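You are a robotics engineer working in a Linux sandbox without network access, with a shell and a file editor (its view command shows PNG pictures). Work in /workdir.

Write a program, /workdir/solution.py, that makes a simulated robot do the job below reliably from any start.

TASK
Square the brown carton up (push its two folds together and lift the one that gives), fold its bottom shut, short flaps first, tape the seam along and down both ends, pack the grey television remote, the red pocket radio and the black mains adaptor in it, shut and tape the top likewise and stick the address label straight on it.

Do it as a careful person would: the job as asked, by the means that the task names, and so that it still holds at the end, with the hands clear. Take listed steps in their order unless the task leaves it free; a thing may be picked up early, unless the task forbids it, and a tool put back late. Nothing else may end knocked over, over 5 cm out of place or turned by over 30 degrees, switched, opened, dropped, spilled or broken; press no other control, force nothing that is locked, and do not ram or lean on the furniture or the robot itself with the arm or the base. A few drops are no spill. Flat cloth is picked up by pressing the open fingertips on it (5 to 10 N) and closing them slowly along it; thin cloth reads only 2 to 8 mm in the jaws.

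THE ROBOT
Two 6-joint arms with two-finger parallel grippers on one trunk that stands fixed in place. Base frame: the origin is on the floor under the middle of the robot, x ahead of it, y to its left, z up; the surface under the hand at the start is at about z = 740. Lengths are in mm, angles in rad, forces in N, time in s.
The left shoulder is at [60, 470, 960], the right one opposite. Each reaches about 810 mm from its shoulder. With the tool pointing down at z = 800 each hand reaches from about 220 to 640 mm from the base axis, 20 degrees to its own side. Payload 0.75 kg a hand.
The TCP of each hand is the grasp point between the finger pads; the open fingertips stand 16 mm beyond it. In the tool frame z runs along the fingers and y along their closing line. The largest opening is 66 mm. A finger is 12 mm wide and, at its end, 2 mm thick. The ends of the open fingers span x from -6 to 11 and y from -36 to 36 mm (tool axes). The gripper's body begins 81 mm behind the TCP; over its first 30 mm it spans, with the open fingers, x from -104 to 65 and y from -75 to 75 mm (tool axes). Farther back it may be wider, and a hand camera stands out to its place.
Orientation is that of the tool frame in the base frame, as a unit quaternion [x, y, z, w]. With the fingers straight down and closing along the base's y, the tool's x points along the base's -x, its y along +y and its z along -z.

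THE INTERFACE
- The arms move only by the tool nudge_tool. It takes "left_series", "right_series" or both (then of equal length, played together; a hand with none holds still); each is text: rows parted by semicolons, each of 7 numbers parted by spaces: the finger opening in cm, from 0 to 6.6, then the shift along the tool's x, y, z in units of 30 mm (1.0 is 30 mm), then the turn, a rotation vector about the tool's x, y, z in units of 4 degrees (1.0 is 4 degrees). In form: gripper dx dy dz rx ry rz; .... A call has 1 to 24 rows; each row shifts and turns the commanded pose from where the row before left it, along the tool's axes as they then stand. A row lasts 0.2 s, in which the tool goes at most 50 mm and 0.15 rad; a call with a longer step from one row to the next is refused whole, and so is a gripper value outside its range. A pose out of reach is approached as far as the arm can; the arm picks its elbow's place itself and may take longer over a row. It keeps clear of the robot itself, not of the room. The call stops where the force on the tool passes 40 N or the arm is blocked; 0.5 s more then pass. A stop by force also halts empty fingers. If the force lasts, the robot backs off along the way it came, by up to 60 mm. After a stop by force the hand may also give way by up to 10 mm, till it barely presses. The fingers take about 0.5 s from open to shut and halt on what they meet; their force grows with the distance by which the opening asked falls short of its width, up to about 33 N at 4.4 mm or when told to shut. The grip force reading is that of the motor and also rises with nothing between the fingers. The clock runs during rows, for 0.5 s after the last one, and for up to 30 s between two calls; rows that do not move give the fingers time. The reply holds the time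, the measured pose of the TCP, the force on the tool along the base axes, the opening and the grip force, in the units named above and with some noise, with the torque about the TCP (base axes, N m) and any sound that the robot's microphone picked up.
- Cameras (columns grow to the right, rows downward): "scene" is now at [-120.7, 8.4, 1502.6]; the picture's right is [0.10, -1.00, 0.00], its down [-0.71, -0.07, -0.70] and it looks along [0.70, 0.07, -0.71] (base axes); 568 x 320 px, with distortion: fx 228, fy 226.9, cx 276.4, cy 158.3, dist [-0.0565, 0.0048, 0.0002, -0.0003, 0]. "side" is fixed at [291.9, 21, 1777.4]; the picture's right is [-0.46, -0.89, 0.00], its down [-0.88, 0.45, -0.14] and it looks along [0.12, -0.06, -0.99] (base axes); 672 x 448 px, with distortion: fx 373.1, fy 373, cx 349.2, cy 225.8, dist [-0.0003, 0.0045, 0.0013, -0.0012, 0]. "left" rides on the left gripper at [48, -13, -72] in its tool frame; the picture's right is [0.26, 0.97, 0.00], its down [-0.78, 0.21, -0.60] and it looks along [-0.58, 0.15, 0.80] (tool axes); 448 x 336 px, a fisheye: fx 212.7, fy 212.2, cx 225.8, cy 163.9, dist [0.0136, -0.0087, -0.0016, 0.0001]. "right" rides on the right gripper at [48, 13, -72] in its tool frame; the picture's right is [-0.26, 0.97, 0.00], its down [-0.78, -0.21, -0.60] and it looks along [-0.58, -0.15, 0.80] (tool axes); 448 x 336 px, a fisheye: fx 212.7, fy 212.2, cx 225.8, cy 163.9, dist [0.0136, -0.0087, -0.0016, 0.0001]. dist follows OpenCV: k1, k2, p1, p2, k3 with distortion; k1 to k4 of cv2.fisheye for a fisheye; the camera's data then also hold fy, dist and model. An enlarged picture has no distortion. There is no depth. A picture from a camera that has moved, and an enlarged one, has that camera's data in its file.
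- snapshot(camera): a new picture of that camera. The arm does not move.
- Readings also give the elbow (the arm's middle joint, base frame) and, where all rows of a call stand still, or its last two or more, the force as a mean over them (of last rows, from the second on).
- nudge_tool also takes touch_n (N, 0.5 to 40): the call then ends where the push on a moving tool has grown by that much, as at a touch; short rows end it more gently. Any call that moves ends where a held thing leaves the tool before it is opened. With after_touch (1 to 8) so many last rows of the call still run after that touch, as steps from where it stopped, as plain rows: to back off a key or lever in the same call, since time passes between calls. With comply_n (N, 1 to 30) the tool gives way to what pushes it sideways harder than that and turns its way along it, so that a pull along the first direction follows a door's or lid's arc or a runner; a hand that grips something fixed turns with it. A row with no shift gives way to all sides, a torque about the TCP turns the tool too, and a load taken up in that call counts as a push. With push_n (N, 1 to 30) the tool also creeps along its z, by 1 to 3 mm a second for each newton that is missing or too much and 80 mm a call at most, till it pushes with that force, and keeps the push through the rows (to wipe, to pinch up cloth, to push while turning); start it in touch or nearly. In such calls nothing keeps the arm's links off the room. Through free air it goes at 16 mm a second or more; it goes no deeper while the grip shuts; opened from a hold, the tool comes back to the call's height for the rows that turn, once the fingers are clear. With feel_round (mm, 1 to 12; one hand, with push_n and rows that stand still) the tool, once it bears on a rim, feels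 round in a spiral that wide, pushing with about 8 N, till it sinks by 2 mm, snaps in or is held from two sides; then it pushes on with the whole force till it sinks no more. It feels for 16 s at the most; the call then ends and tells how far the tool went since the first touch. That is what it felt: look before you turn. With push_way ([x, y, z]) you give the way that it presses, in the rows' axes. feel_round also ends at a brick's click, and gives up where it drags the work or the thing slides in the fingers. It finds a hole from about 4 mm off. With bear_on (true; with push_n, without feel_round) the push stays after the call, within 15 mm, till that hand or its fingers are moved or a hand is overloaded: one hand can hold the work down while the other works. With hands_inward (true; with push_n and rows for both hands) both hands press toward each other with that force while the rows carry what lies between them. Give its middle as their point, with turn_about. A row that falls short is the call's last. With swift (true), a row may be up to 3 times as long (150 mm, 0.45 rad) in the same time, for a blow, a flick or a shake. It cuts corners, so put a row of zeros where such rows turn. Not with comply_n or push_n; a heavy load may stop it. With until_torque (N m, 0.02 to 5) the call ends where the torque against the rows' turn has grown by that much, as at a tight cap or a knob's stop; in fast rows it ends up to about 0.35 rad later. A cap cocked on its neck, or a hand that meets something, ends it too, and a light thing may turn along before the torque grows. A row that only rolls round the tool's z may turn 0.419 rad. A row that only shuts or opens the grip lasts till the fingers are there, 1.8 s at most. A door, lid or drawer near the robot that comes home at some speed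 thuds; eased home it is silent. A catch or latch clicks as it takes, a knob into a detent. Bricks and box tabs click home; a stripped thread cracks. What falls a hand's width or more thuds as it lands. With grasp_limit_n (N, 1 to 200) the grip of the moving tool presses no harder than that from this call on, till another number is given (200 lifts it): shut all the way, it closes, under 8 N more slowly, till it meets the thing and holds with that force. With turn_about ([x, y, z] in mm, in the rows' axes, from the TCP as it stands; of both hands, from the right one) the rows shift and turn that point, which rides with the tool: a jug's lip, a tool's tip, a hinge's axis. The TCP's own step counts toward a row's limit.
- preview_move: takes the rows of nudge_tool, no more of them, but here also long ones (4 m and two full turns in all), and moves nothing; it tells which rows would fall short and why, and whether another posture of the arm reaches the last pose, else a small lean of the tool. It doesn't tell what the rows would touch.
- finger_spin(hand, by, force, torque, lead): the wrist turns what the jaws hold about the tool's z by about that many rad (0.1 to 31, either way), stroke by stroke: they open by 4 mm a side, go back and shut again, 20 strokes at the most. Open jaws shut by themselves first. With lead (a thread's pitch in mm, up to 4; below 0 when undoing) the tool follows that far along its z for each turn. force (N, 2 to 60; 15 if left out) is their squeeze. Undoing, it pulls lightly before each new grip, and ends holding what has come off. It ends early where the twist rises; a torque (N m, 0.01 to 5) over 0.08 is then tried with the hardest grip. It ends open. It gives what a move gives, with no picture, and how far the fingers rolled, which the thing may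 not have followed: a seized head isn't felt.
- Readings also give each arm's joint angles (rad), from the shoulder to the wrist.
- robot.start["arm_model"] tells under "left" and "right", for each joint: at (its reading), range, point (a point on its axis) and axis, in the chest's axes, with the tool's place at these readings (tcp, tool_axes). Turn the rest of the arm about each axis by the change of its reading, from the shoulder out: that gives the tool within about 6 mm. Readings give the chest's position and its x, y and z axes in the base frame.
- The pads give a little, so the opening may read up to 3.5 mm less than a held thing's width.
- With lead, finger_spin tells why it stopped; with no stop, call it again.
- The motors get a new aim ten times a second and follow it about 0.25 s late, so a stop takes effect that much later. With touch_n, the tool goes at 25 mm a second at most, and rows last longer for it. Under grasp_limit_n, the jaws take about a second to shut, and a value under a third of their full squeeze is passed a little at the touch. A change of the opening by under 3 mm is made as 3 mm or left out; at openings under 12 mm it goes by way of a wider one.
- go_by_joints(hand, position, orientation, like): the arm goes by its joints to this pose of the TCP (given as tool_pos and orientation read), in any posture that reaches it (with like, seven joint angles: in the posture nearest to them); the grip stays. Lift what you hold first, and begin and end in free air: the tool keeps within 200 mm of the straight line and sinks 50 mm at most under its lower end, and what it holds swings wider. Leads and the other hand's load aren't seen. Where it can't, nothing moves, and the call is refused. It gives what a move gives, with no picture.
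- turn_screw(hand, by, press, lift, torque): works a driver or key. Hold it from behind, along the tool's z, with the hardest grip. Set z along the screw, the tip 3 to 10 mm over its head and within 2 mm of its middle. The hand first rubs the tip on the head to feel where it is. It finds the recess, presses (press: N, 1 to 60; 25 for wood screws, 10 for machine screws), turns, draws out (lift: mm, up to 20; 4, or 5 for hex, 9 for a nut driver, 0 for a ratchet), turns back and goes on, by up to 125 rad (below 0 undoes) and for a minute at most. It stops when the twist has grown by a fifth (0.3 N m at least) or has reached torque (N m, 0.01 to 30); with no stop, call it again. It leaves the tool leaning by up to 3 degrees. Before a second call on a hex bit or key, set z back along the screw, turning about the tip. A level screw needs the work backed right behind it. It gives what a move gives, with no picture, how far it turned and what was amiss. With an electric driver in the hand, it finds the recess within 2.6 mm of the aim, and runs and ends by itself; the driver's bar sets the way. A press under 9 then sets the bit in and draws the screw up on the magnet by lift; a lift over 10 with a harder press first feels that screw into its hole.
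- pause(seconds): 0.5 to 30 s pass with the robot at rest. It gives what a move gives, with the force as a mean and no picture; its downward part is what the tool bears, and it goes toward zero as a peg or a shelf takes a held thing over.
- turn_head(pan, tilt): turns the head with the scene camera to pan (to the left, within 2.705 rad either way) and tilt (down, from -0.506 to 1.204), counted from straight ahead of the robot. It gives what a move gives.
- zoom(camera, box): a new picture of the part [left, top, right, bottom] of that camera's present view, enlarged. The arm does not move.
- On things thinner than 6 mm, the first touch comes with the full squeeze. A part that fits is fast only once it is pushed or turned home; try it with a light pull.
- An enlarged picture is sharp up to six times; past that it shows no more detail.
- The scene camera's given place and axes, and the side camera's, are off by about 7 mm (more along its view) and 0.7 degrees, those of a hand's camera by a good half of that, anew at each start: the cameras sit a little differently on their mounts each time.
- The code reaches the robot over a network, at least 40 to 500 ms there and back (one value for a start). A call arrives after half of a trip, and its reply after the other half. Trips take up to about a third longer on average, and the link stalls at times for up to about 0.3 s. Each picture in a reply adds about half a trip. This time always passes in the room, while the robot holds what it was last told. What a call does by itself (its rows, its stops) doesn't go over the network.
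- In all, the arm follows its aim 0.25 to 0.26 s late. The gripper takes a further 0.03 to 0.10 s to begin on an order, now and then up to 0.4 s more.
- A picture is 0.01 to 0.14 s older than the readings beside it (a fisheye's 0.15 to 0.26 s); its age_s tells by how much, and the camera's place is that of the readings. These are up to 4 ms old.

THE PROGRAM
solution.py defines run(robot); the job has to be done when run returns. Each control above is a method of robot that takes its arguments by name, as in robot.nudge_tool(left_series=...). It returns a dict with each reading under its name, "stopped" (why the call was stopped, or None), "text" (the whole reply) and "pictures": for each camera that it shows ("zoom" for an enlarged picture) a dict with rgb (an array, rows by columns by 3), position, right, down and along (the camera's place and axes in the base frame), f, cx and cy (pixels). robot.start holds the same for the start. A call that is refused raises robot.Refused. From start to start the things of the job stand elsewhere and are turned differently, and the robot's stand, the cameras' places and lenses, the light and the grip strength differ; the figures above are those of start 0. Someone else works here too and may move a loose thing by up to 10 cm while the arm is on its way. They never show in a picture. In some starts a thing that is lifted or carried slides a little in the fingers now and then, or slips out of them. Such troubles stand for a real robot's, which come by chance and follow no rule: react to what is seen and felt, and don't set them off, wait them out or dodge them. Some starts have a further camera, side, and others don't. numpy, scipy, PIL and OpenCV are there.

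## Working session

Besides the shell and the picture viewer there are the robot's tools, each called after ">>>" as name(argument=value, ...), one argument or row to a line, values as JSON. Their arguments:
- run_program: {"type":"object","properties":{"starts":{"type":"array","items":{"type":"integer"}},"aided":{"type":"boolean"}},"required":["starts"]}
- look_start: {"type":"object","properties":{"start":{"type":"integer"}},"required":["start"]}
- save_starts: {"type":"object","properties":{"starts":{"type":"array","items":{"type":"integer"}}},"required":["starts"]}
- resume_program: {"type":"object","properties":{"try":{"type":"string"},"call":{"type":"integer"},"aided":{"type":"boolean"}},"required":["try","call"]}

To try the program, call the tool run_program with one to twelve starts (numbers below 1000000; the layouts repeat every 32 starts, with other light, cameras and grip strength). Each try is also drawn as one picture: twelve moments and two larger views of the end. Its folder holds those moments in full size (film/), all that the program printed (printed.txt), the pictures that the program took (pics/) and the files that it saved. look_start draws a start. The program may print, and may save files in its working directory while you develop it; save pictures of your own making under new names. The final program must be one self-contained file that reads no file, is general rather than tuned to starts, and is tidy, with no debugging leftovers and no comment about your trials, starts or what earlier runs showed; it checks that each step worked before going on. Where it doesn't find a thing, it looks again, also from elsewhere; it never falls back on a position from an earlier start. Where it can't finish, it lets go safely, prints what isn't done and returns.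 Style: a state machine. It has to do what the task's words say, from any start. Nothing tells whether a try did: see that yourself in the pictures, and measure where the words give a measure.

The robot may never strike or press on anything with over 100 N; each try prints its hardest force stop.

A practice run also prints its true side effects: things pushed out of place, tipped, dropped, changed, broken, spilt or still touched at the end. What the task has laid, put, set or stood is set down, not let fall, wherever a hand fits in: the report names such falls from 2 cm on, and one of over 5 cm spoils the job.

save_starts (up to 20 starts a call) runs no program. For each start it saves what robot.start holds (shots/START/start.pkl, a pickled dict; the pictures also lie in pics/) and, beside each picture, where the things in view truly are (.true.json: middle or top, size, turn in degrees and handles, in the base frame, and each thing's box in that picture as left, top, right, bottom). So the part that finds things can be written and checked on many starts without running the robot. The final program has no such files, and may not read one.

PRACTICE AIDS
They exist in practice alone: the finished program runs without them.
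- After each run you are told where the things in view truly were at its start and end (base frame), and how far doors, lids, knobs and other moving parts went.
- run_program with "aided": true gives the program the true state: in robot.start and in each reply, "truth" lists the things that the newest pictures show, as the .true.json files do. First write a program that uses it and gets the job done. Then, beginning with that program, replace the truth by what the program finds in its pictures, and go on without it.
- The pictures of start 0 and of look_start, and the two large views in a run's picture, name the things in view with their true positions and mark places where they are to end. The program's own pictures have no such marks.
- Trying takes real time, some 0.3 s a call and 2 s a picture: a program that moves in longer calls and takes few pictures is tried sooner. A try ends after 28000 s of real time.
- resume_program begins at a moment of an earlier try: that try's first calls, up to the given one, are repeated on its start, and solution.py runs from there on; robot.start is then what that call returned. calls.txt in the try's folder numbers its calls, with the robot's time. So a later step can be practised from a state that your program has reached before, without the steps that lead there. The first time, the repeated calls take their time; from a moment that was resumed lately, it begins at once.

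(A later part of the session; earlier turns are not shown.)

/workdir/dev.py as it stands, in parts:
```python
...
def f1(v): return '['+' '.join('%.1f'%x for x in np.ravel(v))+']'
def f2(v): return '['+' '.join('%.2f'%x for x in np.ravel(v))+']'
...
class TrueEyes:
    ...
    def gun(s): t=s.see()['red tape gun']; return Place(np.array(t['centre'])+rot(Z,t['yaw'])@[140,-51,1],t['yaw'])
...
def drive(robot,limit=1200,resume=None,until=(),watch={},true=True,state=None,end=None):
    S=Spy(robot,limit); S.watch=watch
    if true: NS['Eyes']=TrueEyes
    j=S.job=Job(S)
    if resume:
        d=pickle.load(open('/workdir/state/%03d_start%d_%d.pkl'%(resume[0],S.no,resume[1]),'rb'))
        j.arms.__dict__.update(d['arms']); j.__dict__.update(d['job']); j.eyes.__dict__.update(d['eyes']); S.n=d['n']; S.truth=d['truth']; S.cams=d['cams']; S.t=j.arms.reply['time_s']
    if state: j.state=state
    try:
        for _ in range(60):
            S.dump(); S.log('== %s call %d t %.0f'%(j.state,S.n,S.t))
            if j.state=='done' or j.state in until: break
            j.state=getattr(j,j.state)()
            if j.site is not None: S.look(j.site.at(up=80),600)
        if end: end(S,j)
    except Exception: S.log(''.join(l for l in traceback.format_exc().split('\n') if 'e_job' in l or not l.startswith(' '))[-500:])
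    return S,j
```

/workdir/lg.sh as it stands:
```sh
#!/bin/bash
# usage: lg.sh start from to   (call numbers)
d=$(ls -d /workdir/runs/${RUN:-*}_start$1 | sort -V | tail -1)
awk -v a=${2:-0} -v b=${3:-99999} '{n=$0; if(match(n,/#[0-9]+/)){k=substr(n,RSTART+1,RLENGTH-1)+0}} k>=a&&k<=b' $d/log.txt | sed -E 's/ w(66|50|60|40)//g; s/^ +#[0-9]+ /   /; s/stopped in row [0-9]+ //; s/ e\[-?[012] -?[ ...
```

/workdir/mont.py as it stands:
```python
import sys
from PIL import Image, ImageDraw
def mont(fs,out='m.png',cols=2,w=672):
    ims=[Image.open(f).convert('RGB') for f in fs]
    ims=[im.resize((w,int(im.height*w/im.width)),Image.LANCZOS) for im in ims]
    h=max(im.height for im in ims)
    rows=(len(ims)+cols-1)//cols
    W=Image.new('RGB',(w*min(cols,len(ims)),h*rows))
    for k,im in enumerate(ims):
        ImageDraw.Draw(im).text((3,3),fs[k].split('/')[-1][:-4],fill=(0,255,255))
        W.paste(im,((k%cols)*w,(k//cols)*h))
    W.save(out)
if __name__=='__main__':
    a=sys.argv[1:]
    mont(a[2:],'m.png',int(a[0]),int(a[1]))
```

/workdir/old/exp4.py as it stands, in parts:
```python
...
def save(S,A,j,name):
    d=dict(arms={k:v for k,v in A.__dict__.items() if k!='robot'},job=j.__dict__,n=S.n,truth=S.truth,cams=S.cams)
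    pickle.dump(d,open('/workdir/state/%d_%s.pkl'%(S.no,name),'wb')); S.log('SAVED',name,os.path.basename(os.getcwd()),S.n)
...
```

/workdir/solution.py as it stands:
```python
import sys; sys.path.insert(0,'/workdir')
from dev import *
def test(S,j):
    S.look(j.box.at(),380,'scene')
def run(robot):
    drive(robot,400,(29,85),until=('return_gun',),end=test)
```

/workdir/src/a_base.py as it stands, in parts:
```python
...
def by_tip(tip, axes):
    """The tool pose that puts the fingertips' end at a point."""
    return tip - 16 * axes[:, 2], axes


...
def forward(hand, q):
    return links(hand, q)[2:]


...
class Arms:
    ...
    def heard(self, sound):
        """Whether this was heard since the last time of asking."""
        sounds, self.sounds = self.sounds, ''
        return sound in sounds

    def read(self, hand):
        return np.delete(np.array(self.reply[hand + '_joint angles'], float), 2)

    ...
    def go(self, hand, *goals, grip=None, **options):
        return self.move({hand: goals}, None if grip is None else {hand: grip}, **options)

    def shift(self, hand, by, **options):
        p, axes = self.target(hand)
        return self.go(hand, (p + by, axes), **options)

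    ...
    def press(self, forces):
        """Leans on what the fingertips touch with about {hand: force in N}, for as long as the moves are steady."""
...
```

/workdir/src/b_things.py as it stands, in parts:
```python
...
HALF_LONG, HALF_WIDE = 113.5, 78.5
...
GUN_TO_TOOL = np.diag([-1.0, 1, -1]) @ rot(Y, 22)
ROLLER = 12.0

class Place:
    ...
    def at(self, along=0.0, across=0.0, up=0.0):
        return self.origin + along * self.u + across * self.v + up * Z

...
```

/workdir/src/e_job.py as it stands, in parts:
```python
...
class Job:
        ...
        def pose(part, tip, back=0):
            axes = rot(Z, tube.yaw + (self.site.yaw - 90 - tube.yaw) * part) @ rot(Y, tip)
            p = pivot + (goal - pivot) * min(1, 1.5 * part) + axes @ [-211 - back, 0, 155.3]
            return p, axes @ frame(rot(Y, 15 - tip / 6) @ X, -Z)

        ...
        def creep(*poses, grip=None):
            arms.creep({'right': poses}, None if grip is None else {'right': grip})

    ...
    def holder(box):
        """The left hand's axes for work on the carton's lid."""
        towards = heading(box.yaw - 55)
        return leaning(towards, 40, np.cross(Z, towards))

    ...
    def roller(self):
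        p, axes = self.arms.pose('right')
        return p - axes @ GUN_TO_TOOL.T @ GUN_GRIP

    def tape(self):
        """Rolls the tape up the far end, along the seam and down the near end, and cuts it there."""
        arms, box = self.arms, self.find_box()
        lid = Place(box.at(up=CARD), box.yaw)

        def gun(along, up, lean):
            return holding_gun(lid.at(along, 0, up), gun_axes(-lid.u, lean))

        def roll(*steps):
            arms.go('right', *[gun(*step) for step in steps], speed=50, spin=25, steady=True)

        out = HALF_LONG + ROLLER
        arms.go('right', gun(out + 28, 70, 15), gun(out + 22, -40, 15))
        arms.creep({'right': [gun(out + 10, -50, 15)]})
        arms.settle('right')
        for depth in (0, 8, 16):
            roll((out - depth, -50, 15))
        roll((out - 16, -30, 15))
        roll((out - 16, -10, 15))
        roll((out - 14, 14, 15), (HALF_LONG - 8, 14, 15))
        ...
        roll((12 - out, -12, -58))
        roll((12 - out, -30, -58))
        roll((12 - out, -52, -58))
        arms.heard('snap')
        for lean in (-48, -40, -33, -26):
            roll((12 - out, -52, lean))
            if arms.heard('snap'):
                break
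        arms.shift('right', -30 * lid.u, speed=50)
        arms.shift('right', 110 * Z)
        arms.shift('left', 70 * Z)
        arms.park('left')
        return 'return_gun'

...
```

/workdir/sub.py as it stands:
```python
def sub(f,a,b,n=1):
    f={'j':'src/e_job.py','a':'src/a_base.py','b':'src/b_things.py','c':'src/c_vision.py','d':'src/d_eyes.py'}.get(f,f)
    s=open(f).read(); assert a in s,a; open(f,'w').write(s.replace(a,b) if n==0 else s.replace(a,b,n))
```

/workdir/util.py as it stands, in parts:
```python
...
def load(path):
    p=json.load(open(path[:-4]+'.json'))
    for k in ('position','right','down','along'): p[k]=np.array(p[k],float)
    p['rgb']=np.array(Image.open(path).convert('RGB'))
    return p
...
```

>>> resume_program(
  try="029_start13",
  call=85,
  aided=true,
)

```text
start 13: the program ran to its end; ended at 227 s after 45 calls; force stops 0; side effects: parcel gun is still touched; picture: runs/033_start13/film.png
truly, at the start (base frame, mm): brown carton middle [383.0, -131.0, 742.0], turned -88.0 degrees; grey television remote middle [367.0, 111.0, 750.0], turned -88.0 degrees; brown carton inside top [343.0, -132.0, 818.0], turned -88.0 degrees; red pocket radio middle [323.0, 44.0, 754.0], turned 89.0 degrees; black mains adaptor middle [545.0, 80.0, 755.0], turned -90.0 degrees; address label middle [629.0, -100.0, 815.0], turned -90.0 degrees; brown carton back wall middle [388.0, -280.0, 751.0], turned to 178.0 degrees (shut 90.0, open 0.0); brown carton back bottom flap middle [304.0, -283.0, 751.0], turned to 0.0 degrees (shut 90.0, open 0.0); brown carton front bottom flap middle [299.0, -133.0, 742.0], turned to 0.0 degrees (shut 90.0, open 0.0); brown carton left wall middle [381.0, -96.0, 748.0], turned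 to 2.0 degrees (shut 90.0, open 0.0); brown carton back top flap middle [471.0, -278.0, 751.0], turned to 0.0 degrees (shut 90.0, open 0.0); brown carton right bottom flap middle [309.0, -318.0, 744.0], turned to -0.0 degrees (shut 90.0, open 0.0); brown carton left bottom flap middle [302.0, -98.0, 748.0], turned to 0.0 degrees (shut 90.0, open 0.0); brown carton front top flap middle [466.0, -128.0, 742.0], turned to 0.0 degrees (shut 90.0, open 0.0); brown carton left top flap middle [461.0, -93.0, 748.0], turned to 0.0 degrees (shut 90.0, open 0.0); label feeder middle [655.0, -100.0, 777.0], turned -90.0 degrees
truly, at the end (base frame, mm): brown carton middle [371.0, -83.0, 861.0], turned 172.0 degrees; grey television remote middle [367.0, 111.0, 750.0], turned -88.0 degrees; brown carton inside top [360.0, -159.0, 901.0], turned 172.0 degrees; red pocket radio middle [321.0, 58.0, 754.0], turned 92.0 degrees; black mains adaptor middle [545.0, 80.0, 755.0], turned -90.0 degrees; address label middle [629.0, -100.0, 815.0], turned -90.0 degrees; red tape gun middle [196.0, -124.0, 1113.0], turned 0.0 degrees; brown carton right bottom flap middle [289.0, -147.0, 904.0], turned to 88.6 degrees (shut 90.0, open 0.0); brown carton front bottom flap middle [366.0, -113.0, 930.0], turned to 53.2 degrees (shut 90.0, open 0.0); brown carton right wall middle [251.0, -143.0, 861.0], turned to 91.8 degrees (shut 90.0, open 0.0); brown carton back bottom flap middle [358.0, -205.0, 930.0], turned to 53.2 degrees (shut 90.0, open 0.0); brown carton back wall middle [353.0, -236.0, 861.0], turned to 88.2 degrees (shut 90.0, open 0.0); brown carton right top flap middle [251.0, -143.0, 782.0], turned to 0.1 degrees (shut 90.0, open 0.0); brown carton left wall middle [473.0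, -176.0, 861.0], turned to 91.8 degrees (shut 90.0, open 0.0); brown carton front top flap middle [371.0, -84.0, 778.0], turned to 1.5 degrees (shut 90.0, open 0.0)
truly, parts that move: brown carton back wall turns from 90 (shut) to 0 (open) degrees: 178 at the start, 87.6 to 178 on the way, 88.2 at the end; brown carton back bottom flap turns from 90 (shut) to 0 (open) degrees: 0 at the start, 0 to 90.3 on the way, 53.2 at the end; brown carton front bottom flap turns from 90 (shut) to 0 (open) degrees: 0 at the start, 0 to 90.3 on the way, 53.2 at the end; brown carton left wall turns from 90 (shut) to 0 (open) degrees: 2 at the start, 2 to 92.4 on the way, 91.8 at the end; brown carton back top flap turns from 90 (shut) to 0 (open) degrees: 0 at the start, -1.1 to 0 on the way, -1.1 at the end; brown carton right bottom flap turns from 90 (shut) to 0 (open) degrees: -0 at the start, -0 to 90.2 on the way, 88.6 at the end; brown carton left bottom flap turns from 90 (shut) to 0 (open) degrees: 0 at the start, 0 to 90.2 on the way, 88.6 at the end; brown carton front top flap turns from 90 (shut) to 0 (open) degrees: 0 at the start, 0 to 3.2 on the way, 1.5 at the end
```

```bash
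cd /workdir && ./lg.sh 13 | cut -c1-170; python mont.py 2 700 $(ls runs/033_start13/pics/*zoom.png | tail -2)
```

```text
== take_gun call 85 t 159
#87 take_gun:180 |R[391 -536 840] F[-13 2 2] || in[360 -158 901] y-8 sq92 ft3
#88 take_gun:181 |R[389 -535 778] e[-4 3 0] F[4 -2 4]
#89 take_gun:182 |R[396 -542 749] e[3 -4 1] F[-13 2 5]
#90 take_gun:183 gun[-0 3 -0] a-1 T0.01 d1 |R[396 -543 749] e[3 -5 0] F[-11 2 4] w22
#91 take_gun:184 gun[-5 2 -12] a-0 T0.20 d-5 |R[464 -417 962] e[-1 4 -6] F[13 -4 -16] w22
#92 take_gun:185 gun[-5 2 -12] a-0 T0.12 d-2 |R[467 -424 1182] e[2 -3 -6] F[-2 1 -12] w22
== tape call 93 t 173
#95 tape:204 gun[-3 -4 -13] a-1 T-0.01 d7 |R[143 -1 -49] e[-3 2 -10] F[5 1 2] w22
#96 tape:205 gun[-4 -3 -13] a-0 T-0.01 d8 |R[135 0 -58] e[2 2 -9] F[22 5 -12] w22
#97 tape:206 gun[-3 -2 -13] a0 T-0.03 d8 |R[135 -0 -47] e[-1 -0 3] F[20 6 -12] w22
#98 tape:206 gun[-3 -4 -13] a-1 T0.03 d4 |R[136 0 -45] e[-1 -0 5] F[-17 -2 0] w22
#99 tape:208 gun[-3 -2 -13] a-0 T-0.19 d5 |R[130 -2 -50] e[3 -2 1] F[22 4 -11] w22
#100 tape:208 gun[-2 1 -12] a0 T-0.45 d23 |R[127 -2 -48] e[4 -5 4] F[24 3 -12] w22 || in[360 -157 901] y-8 sq92 ft3
   heard: rip
#101 tape:208 gun[-2 3 -12] a2 T-0.62 d35 |R[123 -3 -49] e[6 -6 4] F[24 3 -10] w22
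#102 tape:209 gun[-1 5 -13] a2 T-0.76 d53 |R[123 -2 -30] e[5 -6 3] F[11 1 -13] w22
   heard: rip
#103 tape:210 gun[-1 7 -13] a3 T-0.77 d54 |R[121 -3 -10] e[3 -6 3] F[2 -2 -14] w22
#104 tape:211 gun[-2 3 -13] a1 T-0.05 d-1 |R[105 -2 16] F[21 5 -9] w22
#105 tape:213 gun[-2 -1 -13] a0 T0.13 d-7 |R[101 -1 10] e[0 -3 8] F[10 2 -0] w22
#106 tape:214 gun[-2 1 -13] a1 T0.14 d-14 |R[72 0 9] e[2 -2 7] F[18 5 -7] w22
#107 tape:215 gun[-2 -1 -12] a0 T0.14 d-13 |R[42 -1 9] e[2 -3 7] F[17 4 -8] w22
#108 tape:217 |L[289 -153 954] e[-1 2 -5] F[-0 2 -8] || in[359 -159 901] y-9 sq92 bb58 fb87
#109 tape:218 |L[392 -103 923] F[2 -4 6] w20 || in[359 -159 901] y-9 sq92 bb53 fb87
#110 tape:219 |L[392 -104 917] e[-1 -0 4] F[2 -4 8] w20 || in[359 -160 901] y-8 sq92 bb53 fb87
#111 tape:220 |L[393 -103 916] F[2 -4 20] w20 || in[360 -159 901] y-8 sq92 bb53
   heard: snap
#112 tape:221 gun[-2 -1 -12] a0 T0.19 d-10 |R[-11 1 10] e[-1 -2 8] F[14 6 -9] w22 || in[360 -158 901] y-8 sq92 bb53 ft2
#113 tape:222 gun[-4 -2 -10] a0 T0.20 d-21 |R[-50 1 9] e[1 -1 8] F[13 7 -10] w22
#114 tape:223 gun[-3 -2 -8] a0 T0.14 d-6 |R[-109 4 9] e[1 1 8] F[8 10 -9] w22
#115 tape:224 gun[-4 -1 -7] a1 T0.34 d-29 |R[-130 2 5] e[3 2 7] F[4 7 -4] w22
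#116 tape:225 gun[-4 -2 -8] a0 T0.37 d-35 |R[-130 2 -5] e[4 1 10] F[2 2 6] w22
#117 tape:226 gun[-5 -4 -7] a-0 T0.51 d-30 |R[-119 1 -10] e[-0 -0 7] F[-8 -9 1] w22
#118 tape:227 gun[-5 -6 -8] a-1 T0.65 d-42 |R[-118 2 -28] e[0 0 7] F[-2 4 5] w22
#119 tape:228 gun[-5 -6 -7] a-1 T0.63 d-44 |R[-117 2 -52] e[2 1 7] F[0 -0 6] w22
#120 tape:231 gun[-5 -6 -8] a-1 T0.41 d-21 |R[-117 4 -50] e[0 3 5] F[-3 -0 -18] w22
#121 tape:231 gun[-4 -7 -8] a-1 T0.49 d-21 |R[-119 4 -51] e[0 3 3] F[-5 -2 -20] w22
#122 tape:231 gun[-5 -9 -8] a-2 T0.58 d-34 |R[-121 3 -48] e[-2 2 6] F[-5 -1 -14] w22 || in[360 -157 901] y-8 sq92 bb53 ft2
#123 tape:231 gun[-4 -8 -9] a-1 T0.60 d-37 |R[-123 3 -46] e[-4 1 8] F[-7 0 -13] w22
#124 tape:234 gun[-4 -9 -8] a-2 T0.27 d-13 |R[-146 -1 -57] e[-0 1 -4] F[8 8 -11] w22
#125 tape:235 gun[-3 -8 -9] a-1 T0.20 d-2 |R[-149 -2 51] e[-3 2 -6] F[0 2 -16] w22
#126 tape:236 |L[396 -100 982] e[4 4 -5] F[-1 1 -8] w20 || in[360 -159 901] y-8 sq92 bb53 fb53
#127 tape:237 |L[330 399 1054] F[11 -4 5]
== return_gun call 128 t 226
```

View /workdir/m.png

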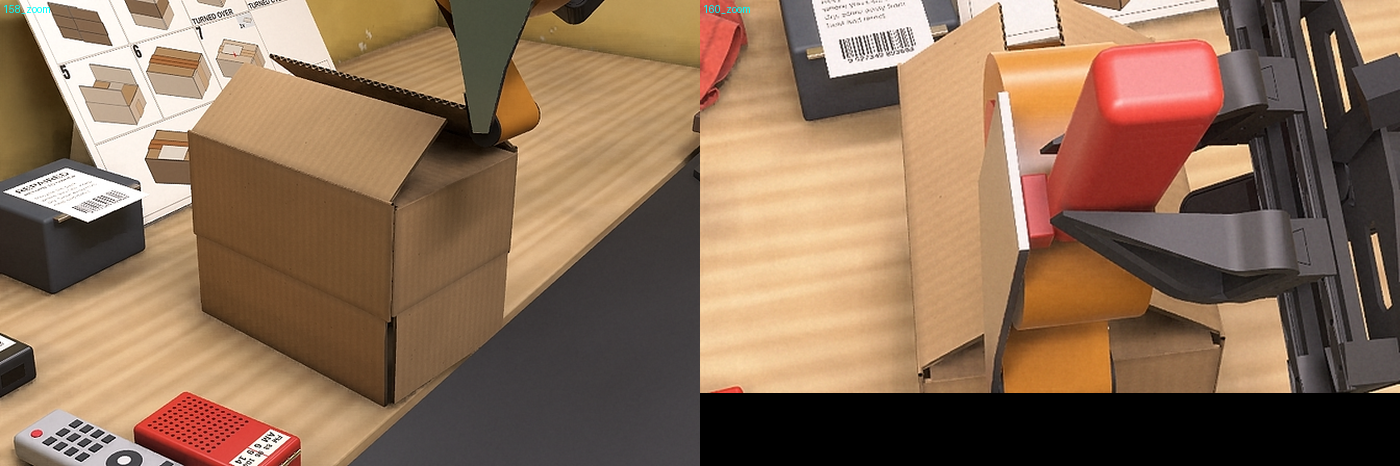

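```bash
cd /workdir && cat > t.py <<'EOF'
from dev import *
for f in ('033_start13_93','033_start13_128','032_start13_115','029_start29_94'):
    d=pickle.load(open('state/%s.pkl'%f,'rb')); a=d['arms']; g=d['truth']['red tape gun']
    q=np.delete(np.array(a['reply']['right_joint angles']),2)+a['offset']['right']; p,R=forward('right',q); G=R@GUN_TO_TOOL.T
    print(f,g['t'],a['reply']['time_s'],f1(G.T@(np.array(g['centre'])-p)),f1(G.T@(np.array(g['handles'][0])-p)),g, f2(G))
EOF
python t.py
```

```text
033_start13_93 173.4 173.4 [55.5 19.6 -5.9] [-38.2 3.0 -2.9] {'name': 'red tape gun', 'centre': [485.0, -435.0, 1120.0], 'size': [307.0, 125.0, 58.0], 'yaw': 138.0, 'tilt': 91, 'foot_top_z': [964.0, 1276.0], 'handles': [[470.0, -436.0, 1214.0]], 't': 173.4} [-0.02 1.00 -0.09 -0.01 -0.09 -1.00 -1.00 -0.02 0.01]
033_start13_128 226.2 226.2 [58.1 12.7 -2.6] [-35.4 -2.0 3.8] {'name': 'red tape gun', 'centre': [196.0, -124.0, 1113.0], 'size': [307.0, 125.0, 58.0], 'yaw': -1.0, 'tilt': 92, 'foot_top_z': [946.0, 1280.0], 'handles': [[142.0, -122.0, 1191.0]], 't': 226.2} [0.43 0.89 -0.13 -0.07 -0.11 -0.99 -0.90 0.43 0.02]
032_start13_115 194.6 194.6 [56.2 14.4 -0.1] [-37.6 5.8 -0.5] {'name': 'red tape gun', 'centre': [453.0, -436.0, 1124.0], 'size': [307.0, 125.0, 58.0], 'yaw': -17.0, 'tilt': 89, 'foot_top_z': [965.0, 1282.0], 'handles': [[429.0, -432.0, 1215.0]], 't': 194.6} [0.17 0.98 -0.09 -0.03 -0.08 -1.00 -0.99 0.17 0.02]
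029_start29_94 164.7 164.7 [56.9 13.5 4.0] [-37.7 -2.6 5.2] {'name': 'red tape gun', 'centre': [478.0, -441.0, 1104.0], 'size': [307.0, 125.0, 58.0], 'yaw': -174.0, 'tilt': 90, 'foot_top_z': [948.0, 1260.0], 'handles': [[464.0, -440.0, 1199.0]], 't': 164.7} [-0.02 1.00 -0.09 -0.01 -0.09 -1.00 -1.00 -0.02 0.01]
```

```bash
cd /workdir && cat lib.py | cut -c1-240 | sed -n '/CAL/,$p' | head -120; for n in 0 1 4 7 13 19 22 26 29; do python -c "
import numpy as np
x=np.load('cal/$n.npy'); print($n,np.round(x[:6]*57.3,1),np.round(x[12:18]*57.3,1))"; done
```

```text
CAL={'left':[[0.75,0.69,0.86,0.07,1.81,-0.43],[0.82,0.71,0.84,-0.33,1.86,-0.97],[0.12,-0.15,2.07,0.88,1.42,-0.94],[0.16,-0.06,2.2,0.81,0.98,-1.67],[0.48,-0.3,2.12,-0.25,0.37,-2.18],[1.39,-0.41,2.36,-1.02,1.37,-0.13],[1.2,0.07,1.9,-0.4,1.04,
 'right':[[1.29,0.09,2.05,-0.71,1.47,0.67],[0.82,0.65,1.23,-0.66,1.76,-0.77],[-0.07,0.18,1.79,0.27,1.25,-1.79],[-0.36,-0.63,2.7,0.74,0.8,-1.98],[0.89,-1.07,2.67,-0.88,1.11,-1.15],[-0.28,-0.41,2.06,0.37,1.68,-0.62],[0.71,-0.39,2.55,0.93,0.39
PARK={'left':np.array([0.25,-0.3,1.85,0,1.55,0.25]),'right':np.array([-0.25,-0.3,1.85,0,1.55,-0.25])}
def axes_of(p): return np.stack([p['right'],p['down'],p['along']],1)
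def placed(p,P,A): return dict(p,position=P,right=A[:,0],down=A[:,1],along=A[:,2])
def match_views(views):
    sift=cv2.SIFT_create(1200,contrastThreshold=0.02); F=[]
    for h,q,p in views:
        g=cv2.cvtColor(p['rgb'],cv2.COLOR_RGB2GRAY)
        k,des=sift.detectAndCompute(g,None)
        uv=np.array([a.pt for a in k])-0.25
        F.append((uv,np.sqrt(des/des.sum(1,keepdims=True)),rays(p,uv)))
    M=[]
    for i,(ua,da,ra) in enumerate(F):
        for j,(ub,db,rb) in enumerate(F[:i]):
            pa,pb=views[i][2],views[j][2]; t=pb['position']-pa['position']
            if np.linalg.norm(t)<20: continue
            S=da@db.T; o=np.argpartition(-S,1,1)[:,:2]; r=np.arange(len(S))
            d=np.sqrt(2-2*S[r[:,None],o].clip(max=1)); v=o[:,0]
            ok=(d[:,0]<.75*d[:,1])&(S.argmax(0)[v]==r)
            if views[i][0]==views[j][0]: ok&=np.linalg.norm(ua-ub[v],axis=1)>4
            a,b=ra[ok],rb[v[ok]]; c=(a*b).sum(1); den=1-c*c+1e-9
            sa=(a@t-c*(b@t))/den; sb=(c*(a@t)-b@t)/den
            gap=np.linalg.norm(sa[:,None]*a-sb[:,None]*b-t,axis=1); near=np.minimum(sa,sb)
            ok=(near>120)&(np.maximum(sa,sb)<1500)&(gap<15+.14*near)
            M.append(np.c_[np.full(ok.sum(),i),np.full(ok.sum(),j),a[ok]@axes_of(pa),b[ok]@axes_of(pb)])
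    return np.vstack(M)
SIG=np.r_[[1.2*D,.5*D,.7*D,3*D,3*D,3*D],[4]*3,[.5*D]*3]; SIG=np.r_[SIG,SIG,[7]*3,[.7*D]*3]
def corrected(x,h,q,p):
    if h=='scene': return p['position']+x[24:27],Rot.from_rotvec(x[27:]).as_matrix()@axes_of(p)
    y=x[:12] if h=='left' else x[12:24]
    p0,R0=fk(h,q); p1,R1=fk(h,q+y[:6])
    return p1+R1@(R0.T@(p['position']-p0)+y[6:9]),R1@Rot.from_rotvec(y[9:]).as_matrix()@R0.T@axes_of(p)
def fit_errors(views,M):
    from scipy.optimize import least_squares
    i,j=M[:,0].astype(int),M[:,1].astype(int)
    def miss(x):
        P,A=map(np.array,zip(*[corrected(x*SIG,*v) for v in views]))
        a=np.einsum('nij,nj->ni',A[i],M[:,2:5]); b=np.einsum('nij,nj->ni',A[j],M[:,5:8]); t=P[j]-P[i]
        return (np.cross(a,b)*t).sum(1)/np.sqrt((np.cross(t,a)**2).sum(1)+(np.cross(t,b)**2).sum(1))*212
    x=np.zeros(30)
    for sc in (10,4,1.5,.6):
        for rep in range(3):
            r=miss(x); w=1/(1+(r/sc)**2)/sc**2*.25
            J=np.stack([(miss(x+e*1e-3)-r)/1e-3 for e in np.eye(30)],1)
            H=J.T@(J*w[:,None])+np.eye(30)
            x=x-np.linalg.solve(H,J.T@(w*r)+x)
    r=miss(x)
    return x*SIG,abs(r)<1,np.sqrt(np.diag(np.linalg.inv(H)))*SIG
class Bot:
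    def __init__(s,robot,limit=900):
        import os,re
        watchdog(limit); s.robot=robot; s.r=robot.start; s.out=open('log.txt','w'); s.n=0
        s.start=int(re.search(r'start(\d+)',os.getcwd()).group(1))
        if 'left_tool_pos' not in s.r: s.r=robot.pause(seconds=0.5)
        f='/workdir/cal/%d.npy'%s.start
        s.x=np.load(f) if os.path.exists(f) else np.zeros(30); s.have=os.path.exists(f)
        s.qc={h:s.qread(h) for h in SH}
        s.grip={h:(66. if s.r[h+'_width']>64 else 0. if s.r[h+'_grip_force']>5 else s.r[h+'_width']) for h in SH}
        s.truth={}; s.take(s.r); s.cams={}
    def off(s,h): return s.x[:6] if h=='left' else s.x[12:18]
    def log(s,*a): print(*a,file=s.out,flush=True)
    def take(s,r):
        if 'left_tool_pos' in r: s.r=r
        for t in r.get('truth') or []: s.truth[t['name'].replace('brown carton ','')]=dict(t,t=s.r['time_s'])
        return r
    def call(s,name,**k):
        s.n+=1; return s.take(getattr(s.robot,name)(**k))
    def qread(s,h): return np.delete(np.array(s.r[h+'_joint angles'],float),2)
    def q(s,h): return s.qread(h)+s.off(h)
    def pose(s,h): return fk(h,s.q(h))
    def cq(s,h): return s.qc[h]+s.off(h)
    def cmd(s,h): return fk(h,s.cq(h))
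    def anchor(s,h): s.qc[h]=s.qread(h)
    def force(s,h): return np.array(s.r.get(h+'_mean force',s.r[h+'_ft_force']),float)
    def rep(s,tag='',hands=SH):
        t='#%d %s'%(s.n,tag)
        for h in hands:
            p,R=s.pose(h); c,C=s.cmd(h)
            t+=' | %s p%s e%s r%s F%s w%.1f/%.0f'%(h[0].upper(),f0(p),f0(p-c),f0(Rot.from_matrix(R@C.T).as_rotvec()/D),f0(s.force(h)),s.r[h+'_width'],s.r[h+'_grip_force'])
        if s.r['stopped']: t+=' STOP '+str(s.r['stopped'])[:110]
        s.log(t)
    def extra(s):
        e=[l for l in s.r['text'].split('\n') if not l.startswith(('left','right','chest','head','time_s','stopped','stops so far'))]
        if e: s.log('     #%d '%s.n+' / '.join(e)[:300])
    def carton(s,tag=''):
        T=s.truth; t='   '+tag
        if 'brown carton' in T and T['brown carton']['t']==s.r['time_s']: c=T['brown carton']; t+=' C%s yaw %s tilt %s'%(f0(c['centre']),c['yaw'],c['tilt'])
        if 'inside' in T: t+=' in%s'%f0(T['inside']['top'])
        for n in sorted(T):
            if 'now' in T[n] and T[n]['t']==s.r['time_s']: t+=' %s=%g'%(''.join(w[0] for w in n.split()),T[n]['now']+0)
        s.log(t)
    def play(s,paths,grips=None,**opt):
        """paths: hand -> list of true joint vectors, one per row."""
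        n=max(len(v) for v in paths.values()); steps=[]
        Q={h:[s.qc[h]]+[P[min(i,len(P)-1)]-s.off(h) for i in range(n)] for h,P in paths.items()}
        for i in range(n):
            k=1
            for h in Q:
                (p,R),(p1,R1)=fk(h,Q[h][i]),fk(h,Q[h][i+1])
                k=max(k,int(np.ceil(max(np.linalg.norm(p1-p)/45,Rot.from_matrix(R.T@R1).magnitude()/.135,abs(Q[h][i+1]-Q[h][i]).max()/.2))))
            for m in range(1,k+1): steps.append((i,{h:Q[h][i]+(Q[h][i+1]-Q[h][i])*m/k for h in Q}))
        for a in range(0,len(steps),24):
            args={}; end={}
            for h in paths:
                p,R=fk(h,s.qc[h]); rows=[]
                for i,q in steps[a:a+24]:
                    p1,R1=fk(h,q[h])
                    if grips and h in grips: s.grip[h]=grips[h] if np.isscalar(grips[h]) else grips[h][min(i,len(grips[h])-1)]
                    d=R.T@(p1-p)/30; w=Rot.from_matrix(R.T@R1).as_rotvec()/D/4
                    rows.append('%.2f '%(s.grip[h]/10)+' '.join('%.5f'%v for v in (*d,*w))); p,R=p1,R1; end[h]=q[h]
                args[h+'_series']=';'.join(rows)
            r=s.call('nudge_tool',**args,**opt); s.extra()
            s.qc.update(end)
            if r['stopped']:
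                for h in paths: s.anchor(h)
                break
        return r
    def line(s,h,goals,v=150,w=35,q=None):
        q=s.cq(h) if q is None else q; p,R=fk(h,q); out=[]
0 [ 0.7  0.1 -0.3 -3.7  0.9 -2.8] [ 1.5  0.4 -0.1 -3.2 -2.7 -1.5]
1 [ 0.8  0.1 -0.2 -1.7 -0.1  2.7] [-1.  -0.1 -0.3  2.5  1.6  1.4]
4 [-1.  -0.2  0.1  3.  -0.  -0.9] [-0.8 -0.2  0.1  2.   0.   0.8]
7 [-0.1  0.   0.  -0.2 -0.5 -2.6] [-1.4 -0.2  0.4  4.4 -1.2 -1.4]
13 [ 1.8  0.1 -0.4 -2.4 -2.2 -5. ] [-0.   0.1 -0.2 -2.6  1.5 -2.6]
19 [-0.2 -0.2 -0.1 -0.6  1.8 -1.7] [ 0.6  0.2 -0.5 -1.1  0.9 -0.9]
22 [ 1.  -0.2  0.4 -3.3 -0.7  1.9] [-0.5  0.1 -0.2  1.4 -0.4 -0.9]
26 [ 0.3  0.1  0.1 -1.6  2.1  1.2] [-0.8  0.3 -0.1  2.6  1.8 -0.5]
29 [-0.1 -0.1 -0.3 -0.2  1.4  0.4] [ 1.2  0.1 -0.1 -3.2 -0.8  1.3]
```

```bash
cd /workdir && cat > t.py <<'EOF'
from sub import sub
s=open('src/e_job.py').read()
a=s.index("        out = HALF_LONG + ROLLER"); b=s.index("        arms.shift('right', -30 * lid.u")
s=s[:a]+'''        def bear(along, up, lean, normal, force):
            """Rolls there and pushes on till the roller bears on the surface. Gives the coordinate that does it."""
            for _ in range(4):
                roll((along, up, lean))
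                missing = force - self.bearing(normal)
                if missing < 0.5:
                    break
                along, up = np.array([along, up]) - min(10, 4 * missing) * np.array([normal @ lid.u, normal[2]])
            return up if normal[2] else along

        out = HALF_LONG + ROLLER
        arms.go('right', gun(out + 28, 70, 15), gun(out + 22, -40, 15))
        arms.creep({'right': [gun(out + 10, -50, 15)]})
        far = bear(out - 16, -50, 15, lid.u, 4.2)
        roll((far, -8, 15))
        roll((out - 8, 8, 15), (HALF_LONG + 2, 18, 15))
        top = bear(HALF_LONG - 8, 0, 15, Z, 5)
        top = bear(70, top, 15, Z, 5)
        roll((40, top, 12))
        axes = self.holder(box)
        arms.shift('left', 45 * Z)
        arms.go('left', by_tip(lid.at(25, 58, 45), axes), by_tip(lid.at(25, 58, 14), axes), grip=20)
        arms.creep({'left': [by_tip(lid.at(25, 58, 2), axes)]})
        arms.press({'left': -16 * Z})
        roll((-10, top, -15))
        top = bear(-45, top, -40, Z, 5)
        top = bear(-80, top, -48, Z, 5)
        roll((-HALF_LONG, top, -52))
        roll((-out - 4, 0, -55), (-out - 4, -8, -58))
        near = bear(18 - out, -12, -58, -lid.u, 4.8)
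        roll((near, -30, -58))
        roll((near, -52, -58))
        arms.heard('snap')
        for lean in (-48, -40, -33, -26):
            roll((near, -52, lean))
            if arms.heard('snap'):
                break
'''+s[b:]
s=s.replace('''    def tape(self):''','''    def bearing(self, normal):
        """The force with which a surface bears the roller, from the torque on the wrist less the gun's weight."""
        p, axes = self.arms.pose('right')
        weight = np.cross(axes @ GUN_TO_TOOL.T @ GUN_MASS, -GUN_WEIGHT * Z)
        torque = 1000 * np.array(self.arms.reply['right_wrist_torque']) - weight
        return torque @ axes[:, 2] / (np.cross(self.roller() - p, normal) @ axes[:, 2])

    def tape(self):''')
s=s.replace("arms.shift('right', -30 * lid.u","arms.shift('right', -45 * lid.u")
open('src/e_job.py','w').write(s)
sub('b','ROLLER = 12.0','GUN_MASS, GUN_WEIGHT = np.array([80.0, 15, 0]), 3.8\nROLLER = 12.0')
sub('dev.py',"def run_","def run_") if 0 else None
sub('dev.py',"if state: j.state=state","if state: j.state=state\n    if S.no==13 and true and abs(j.arms.offset['right'][0])<.005 and resume:\n        j.arms.offset['right']=j.arms.offset['right']+[.016,0,0,0,0,0]; j.arms.aim['right']=j.arms.aim['right']+[.016,0,0,0,0,0]")
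import numpy as np
x=np.load('cal/13.npy'); x[12]+=.016; np.save('cal/13.npy',x)
EOF
python t.py; sed -i 's/def test(S,j):/def test(S,j):\n    j.arms.shift("right",-200*Y)/' solution.py
```

```text
(no output)
```

>>> resume_program(
  try="029_start13",
  call=85,
  aided=true,
)

```text
start 13: the program ran to its end; ended at 240 s after 53 calls; force stops 1, the hardest at 40 N; side effects: parcel gun is still touched; picture: runs/034_start13/film.png
truly, at the start (base frame, mm): brown carton middle [383.0, -131.0, 742.0], turned -88.0 degrees; grey television remote middle [367.0, 111.0, 750.0], turned -88.0 degrees; brown carton inside top [343.0, -132.0, 818.0], turned -88.0 degrees; red pocket radio middle [323.0, 44.0, 754.0], turned 89.0 degrees; black mains adaptor middle [545.0, 80.0, 755.0], turned -90.0 degrees; address label middle [629.0, -100.0, 815.0], turned -90.0 degrees; brown carton back wall middle [388.0, -280.0, 751.0], turned to 178.0 degrees (shut 90.0, open 0.0); brown carton back bottom flap middle [304.0, -283.0, 751.0], turned to 0.0 degrees (shut 90.0, open 0.0); brown carton front bottom flap middle [299.0, -133.0, 742.0], turned to 0.0 degrees (shut 90.0, open 0.0); brown carton left wall middle [381.0, -96.0, 748.0], turned to 2.0 degrees (shut 90.0, open 0.0); brown carton back top flap middle [471.0, -278.0, 751.0], turned to 0.0 degrees (shut 90.0, open 0.0); brown carton right bottom flap middle [309.0, -318.0, 744.0], turned to -0.0 degrees (shut 90.0, open 0.0); brown carton left bottom flap middle [302.0, -98.0, 748.0], turned to 0.0 degrees (shut 90.0, open 0.0); brown carton front top flap middle [466.0, -128.0, 742.0], turned to 0.0 degrees (shut 90.0, open 0.0); brown carton left top flap middle [461.0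, -93.0, 748.0], turned to 0.0 degrees (shut 90.0, open 0.0); label feeder middle [655.0, -100.0, 777.0], turned -90.0 degrees
truly, at the end (base frame, mm): brown carton middle [290.0, -38.0, 861.0], turned -178.0 degrees; grey television remote middle [367.0, 111.0, 750.0], turned -88.0 degrees; brown carton inside top [292.0, -114.0, 901.0], turned -178.0 degrees; red pocket radio middle [321.0, 58.0, 754.0], turned 92.0 degrees; black mains adaptor middle [545.0, 80.0, 755.0], turned -90.0 degrees; address label middle [629.0, -100.0, 815.0], turned -90.0 degrees; red tape gun middle [243.0, -330.0, 1104.0], turned 8.0 degrees; brown carton back bottom flap middle [287.0, -153.0, 907.0], turned to 90.3 degrees (shut 90.0, open 0.0); brown carton right bottom flap middle [215.0, -118.0, 903.0], turned to 90.1 degrees (shut 90.0, open 0.0); brown carton back wall middle [288.0, -191.0, 861.0], turned to 92.6 degrees (shut 90.0, open 0.0); brown carton right wall middle [177.0, -118.0, 861.0], turned to 87.4 degrees (shut 90.0, open 0.0); brown carton front bottom flap middle [291.0, -76.0, 907.0], turned to 89.9 degrees (shut 90.0, open 0.0); brown carton left bottom flap middle [363.0, -111.0, 903.0], turned to 90.2 degrees (shut 90.0, open 0.0); brown carton back top flap middle [288.0, -192.0, 778.0], turned to -0.4 degrees (shut 90.0, open 0.0); brown carton left wall middle [401.0, -112.0, 861.0], turned to 87.4 degrees (shut 90.0, open 0.0); brown carton right top flap middle [178.0, -118.0, 782.0], turned to 1.4 degrees (shut 90.0, open 0.0)
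truly, parts that move: brown carton back wall turns from 90 (shut) to 0 (open) degrees: 178 at the start, 88.2 to 178 on the way, 92.6 at the end; brown carton back bottom flap turns from 90 (shut) to 0 (open) degrees: 0 at the start, 0 to 90.4 on the way, 90.3 at the end; brown carton front bottom flap turns from 90 (shut) to 0 (open) degrees: 0 at the start, 0 to 90.3 on the way, 89.9 at the end; brown carton left wall turns from 90 (shut) to 0 (open) degrees: 2 at the start, 2 to 91.7 on the way, 87.4 at the end; brown carton back top flap turns from 90 (shut) to 0 (open) degrees: 0 at the start, -2.2 to 0.9 on the way, -0.4 at the end; brown carton right bottom flap turns from 90 (shut) to 0 (open) degrees: -0 at the start, -0 to 90.2 on the way, 90.1 at the end; brown carton left bottom flap turns from 90 (shut) to 0 (open) degrees: 0 at the start, 0 to 90.3 on the way, 90.2 at the end; brown carton front top flap turns from 90 (shut) to 0 (open) degrees: 0 at the start, -0.6 to 4 on the way, 0.3 at the end
```

```bash
cd /workdir && ./lg.sh 13 90 | cut -c1-150; python mont.py 2 700 $(ls runs/034_start13/pics/*zoom.png | tail -2)
```

```text
#90 take_gun:183 gun[1 6 1] a1 T0.00 d0 |R[395 -542 748] e[2 -4 -1] F[-10 2 4] w22
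#91 take_gun:184 gun[-3 5 -3] a0 T0.20 d-6 |R[465 -417 962] e[-1 4 -6] F[14 -5 -15] w22
#92 take_gun:185 gun[-3 4 -4] a0 T0.13 d-8 |R[467 -424 1182] e[2 -3 -6] F[-2 1 -12] w22
== tape call 93 t 174
#95 tape:221 gun[-3 4 -3] a0 T-0.00 d9 |R[144 -1 -50] e[-2 2 -11] F[5 1 2] w22
#96 tape:222 gun[-3 4 -3] a-0 T-0.01 d10 |R[135 1 -55] e[2 2 -6] F[21 4 -12] w22
#97 tape:223 gun[-1 6 -4] a1 T-0.53 d32 |R[121 -2 -53] e[7 -4 -1] F[22 4 -11] w22
#98 tape:223 gun[-2 10 -3] a2 T-0.61 d33 |R[118 -1 -52] e[8 -4 0] F[23 4 -10] w22
#99 tape:223 gun[-1 12 -4] a2 T-0.60 d38 |R[116 -1 -52] e[8 -5 1] F[23 3 -12] w22
#100 tape:223 gun[-1 16 -4] a3 T-0.66 d40 |R[113 -1 -51] e[8 -4 2] F[24 2 -11] w22
   heard: rip
#101 tape:224 gun[0 18 -4] a4 T-0.79 d56 |R[111 -1 -12] e[6 -3 -2] F[2 -2 -14] w22 || in[360 -157 901] y-8 sq92 ft3
#102 tape:225 gun[-1 7 -6] a1 T-0.03 d5 |R[116 -1 15] e[4 -0 -5] F[-1 -0 -14] w22
   heard: rip
#103 tape:226 gun[-0 7 -5] a1 T-0.25 d17 |R[115 1 5] e[7 -5 6] F[20 3 -0] w22
   heard: rip
#104 tape:226 gun[-1 10 -5] a2 T-0.62 d34 |R[118 0 -6] e[6 -4 7] F[7 1 1] w22
#105 tape:226 gun[-0 12 -6] a2 T-0.63 d33 |R[117 -1 -18] e[5 -3 5] F[9 1 2] w22
   heard: rip
#106 tape:226 gun[0 12 -5] a2 T-0.60 d29 |R[117 -1 -27] e[5 -3 6] F[8 1 2] w22
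   heard: rip
#107 tape:227 gun[5 41 -8] a10 T-0.90 d51 |R[87 -3 -40] e[8 -7 4] F[23 3 -11] w24
#108 tape:227 gun[4 42 -8] a11 T-0.88 d48 |R[87 -2 -46] e[7 -6 8] F[8 -0 2] w24
#109 tape:227 gun[4 43 -8] a11 T-0.62 d38 |R[87 -0 -50] e[8 -7 14] F[5 -3 8] w24
#110 tape:227 gun[4 42 -8] a11 T-0.25 d21 |R[87 1 -50] e[8 -9 23] F[5 -5 15] w24
#111 tape:228 gun[6 31 -9] a7 T-1.53 d88 |R[91 -3 -51] e[22 -21 37] F[34 -5 9] w23 || in[353 -160 901] y-9 sq92
#112 tape:230 |L[287 -154 958] F[0 2 -8] || in[322 -159 901] y-2 sq89 ft2
#113 tape:231 |L[392 -102 928] e[-1 3 3] F[2 -5 6] w20
#114 tape:232 |L[395 -105 917] e[2 -1 3] F[-1 2 8] w20 || in[322 -159 901] y-2 sq89
#115 tape:233 |L[395 -104 915] F[13 -20 23] w20 || in[322 -159 901] y-2 sq89 ft2
   STOP (right hand): the force on the tool passed its limit at 40 N (the readin
#116 tape:234 gun[7 9 -11] a2 T-0.30 d0 |R[60 -5 -53] F[-5 -3 0] w22 || in[304 -149 901] y-11 sq88
   heard: rip
#117 tape:235 gun[12 58 -13] a15 T-1.79 d84 |R[1 -9 -55] e[28 -8 13] F[32 -5 -6] w26 || in[286 -128 901] y-1 sq91
   heard: rip
#118 tape:236 gun[12 77 -10] a21 T-2.13 d108 |R[-38 -5 -47] e[23 -5 16] F[20 -6 7] w28 || in[290 -119 901] y2 sq88 ft4
   STOP (right hand): the arm was blocked (hand on something outside); the comman
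#119 tape:237 gun[14 61 -8] a17 T-0.21 d0 |R[-75 1 -38] F[0 -2 3] w27 || in[292 -111 901] y2 sq87 ft3
   heard: snap, rip
#120 tape:238 gun[15 22 -11] a6 T-0.26 d0 |R[-129 1 -1] e[-2 -1 5] F[2 2 9] w23 || in[292 -113 901] y2 sq87 bt-2
   heard: rip
#121 tape:239 gun[14 24 -11] a7 T-0.69 d34 |R[-105 4 -3] e[-1 1 5] F[-7 -7 6] w23 || in[292 -113 901] y2 sq87
   heard: rip
#122 tape:239 gun[15 23 -11] a6 T-0.61 d27 |R[-95 3 -2] e[-2 0 5] F[-8 -7 6] w23
#123 tape:239 gun[14 22 -11] a6 T-0.58 d33 |R[-84 3 -2] e[-1 -0 5] F[-8 -6 6] w23
   heard: rip
#124 tape:239 gun[14 22 -11] a6 T-0.61 d31 |R[-74 2 -2] e[-1 -1 5] F[-8 -6 6] w23
   heard: rip
#125 tape:240 gun[15 34 -10] a9 T-0.91 d47 |R[-62 5 -14] e[-2 -0 8] F[-8 -6 9] w24
#126 tape:241 gun[14 54 -11] a15 T-1.38 d63 |R[-58 5 -32] e[-0 -1 8] F[-9 -7 12] w26
   heard: rip
#127 tape:244 gun[15 56 -11] a15 T-1.46 d92 |R[-60 8 -27] e[-7 -1 13] F[-10 -4 0] w26
#128 tape:244 gun[14 54 -11] a14 T-1.38 d77 |R[-59 10 -22] e[-9 -2 19] F[-12 -5 8] w26
#129 tape:244 gun[14 58 -10] a15 T-1.50 d96 |R[-59 13 -19] e[-13 -2 22] F[-15 -6 10] w26
   heard: rip
#130 tape:244 gun[12 64 -11] a17 T-1.55 d90 |R[-59 16 -16] e[-17 -1 27] F[-22 -8 24] w26 || in[292 -112 901] y2 sq87 bt-2 ft2
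   heard: rip
#131 tape:247 gun[10 78 -11] a21 T-1.83 d103 |R[-85 7 -25] e[4 -4 19] F[8 0 7] w28 || in[292 -114 901] y2 sq87
   heard: rip
#132 tape:248 gun[11 4 -10] a0 T0.21 d-33 |R[-116 -2 54] e[1 0 -3] F[-0 1 -14] w22
#133 tape:249 |L[388 -109 1038] e[-8 -2 51] F[0 1 -8] w20
#134 tape:250 |L[328 398 1061] e[-2 -2 7] F[12 -2 5]
== return_gun call 135 t 236
   heard: snap
#136 ? gun[11 5 -10] a1 T0.13 d-0 |R[195 -312 1165] e[2 1 -4] F[-9 6 -7] w22
```

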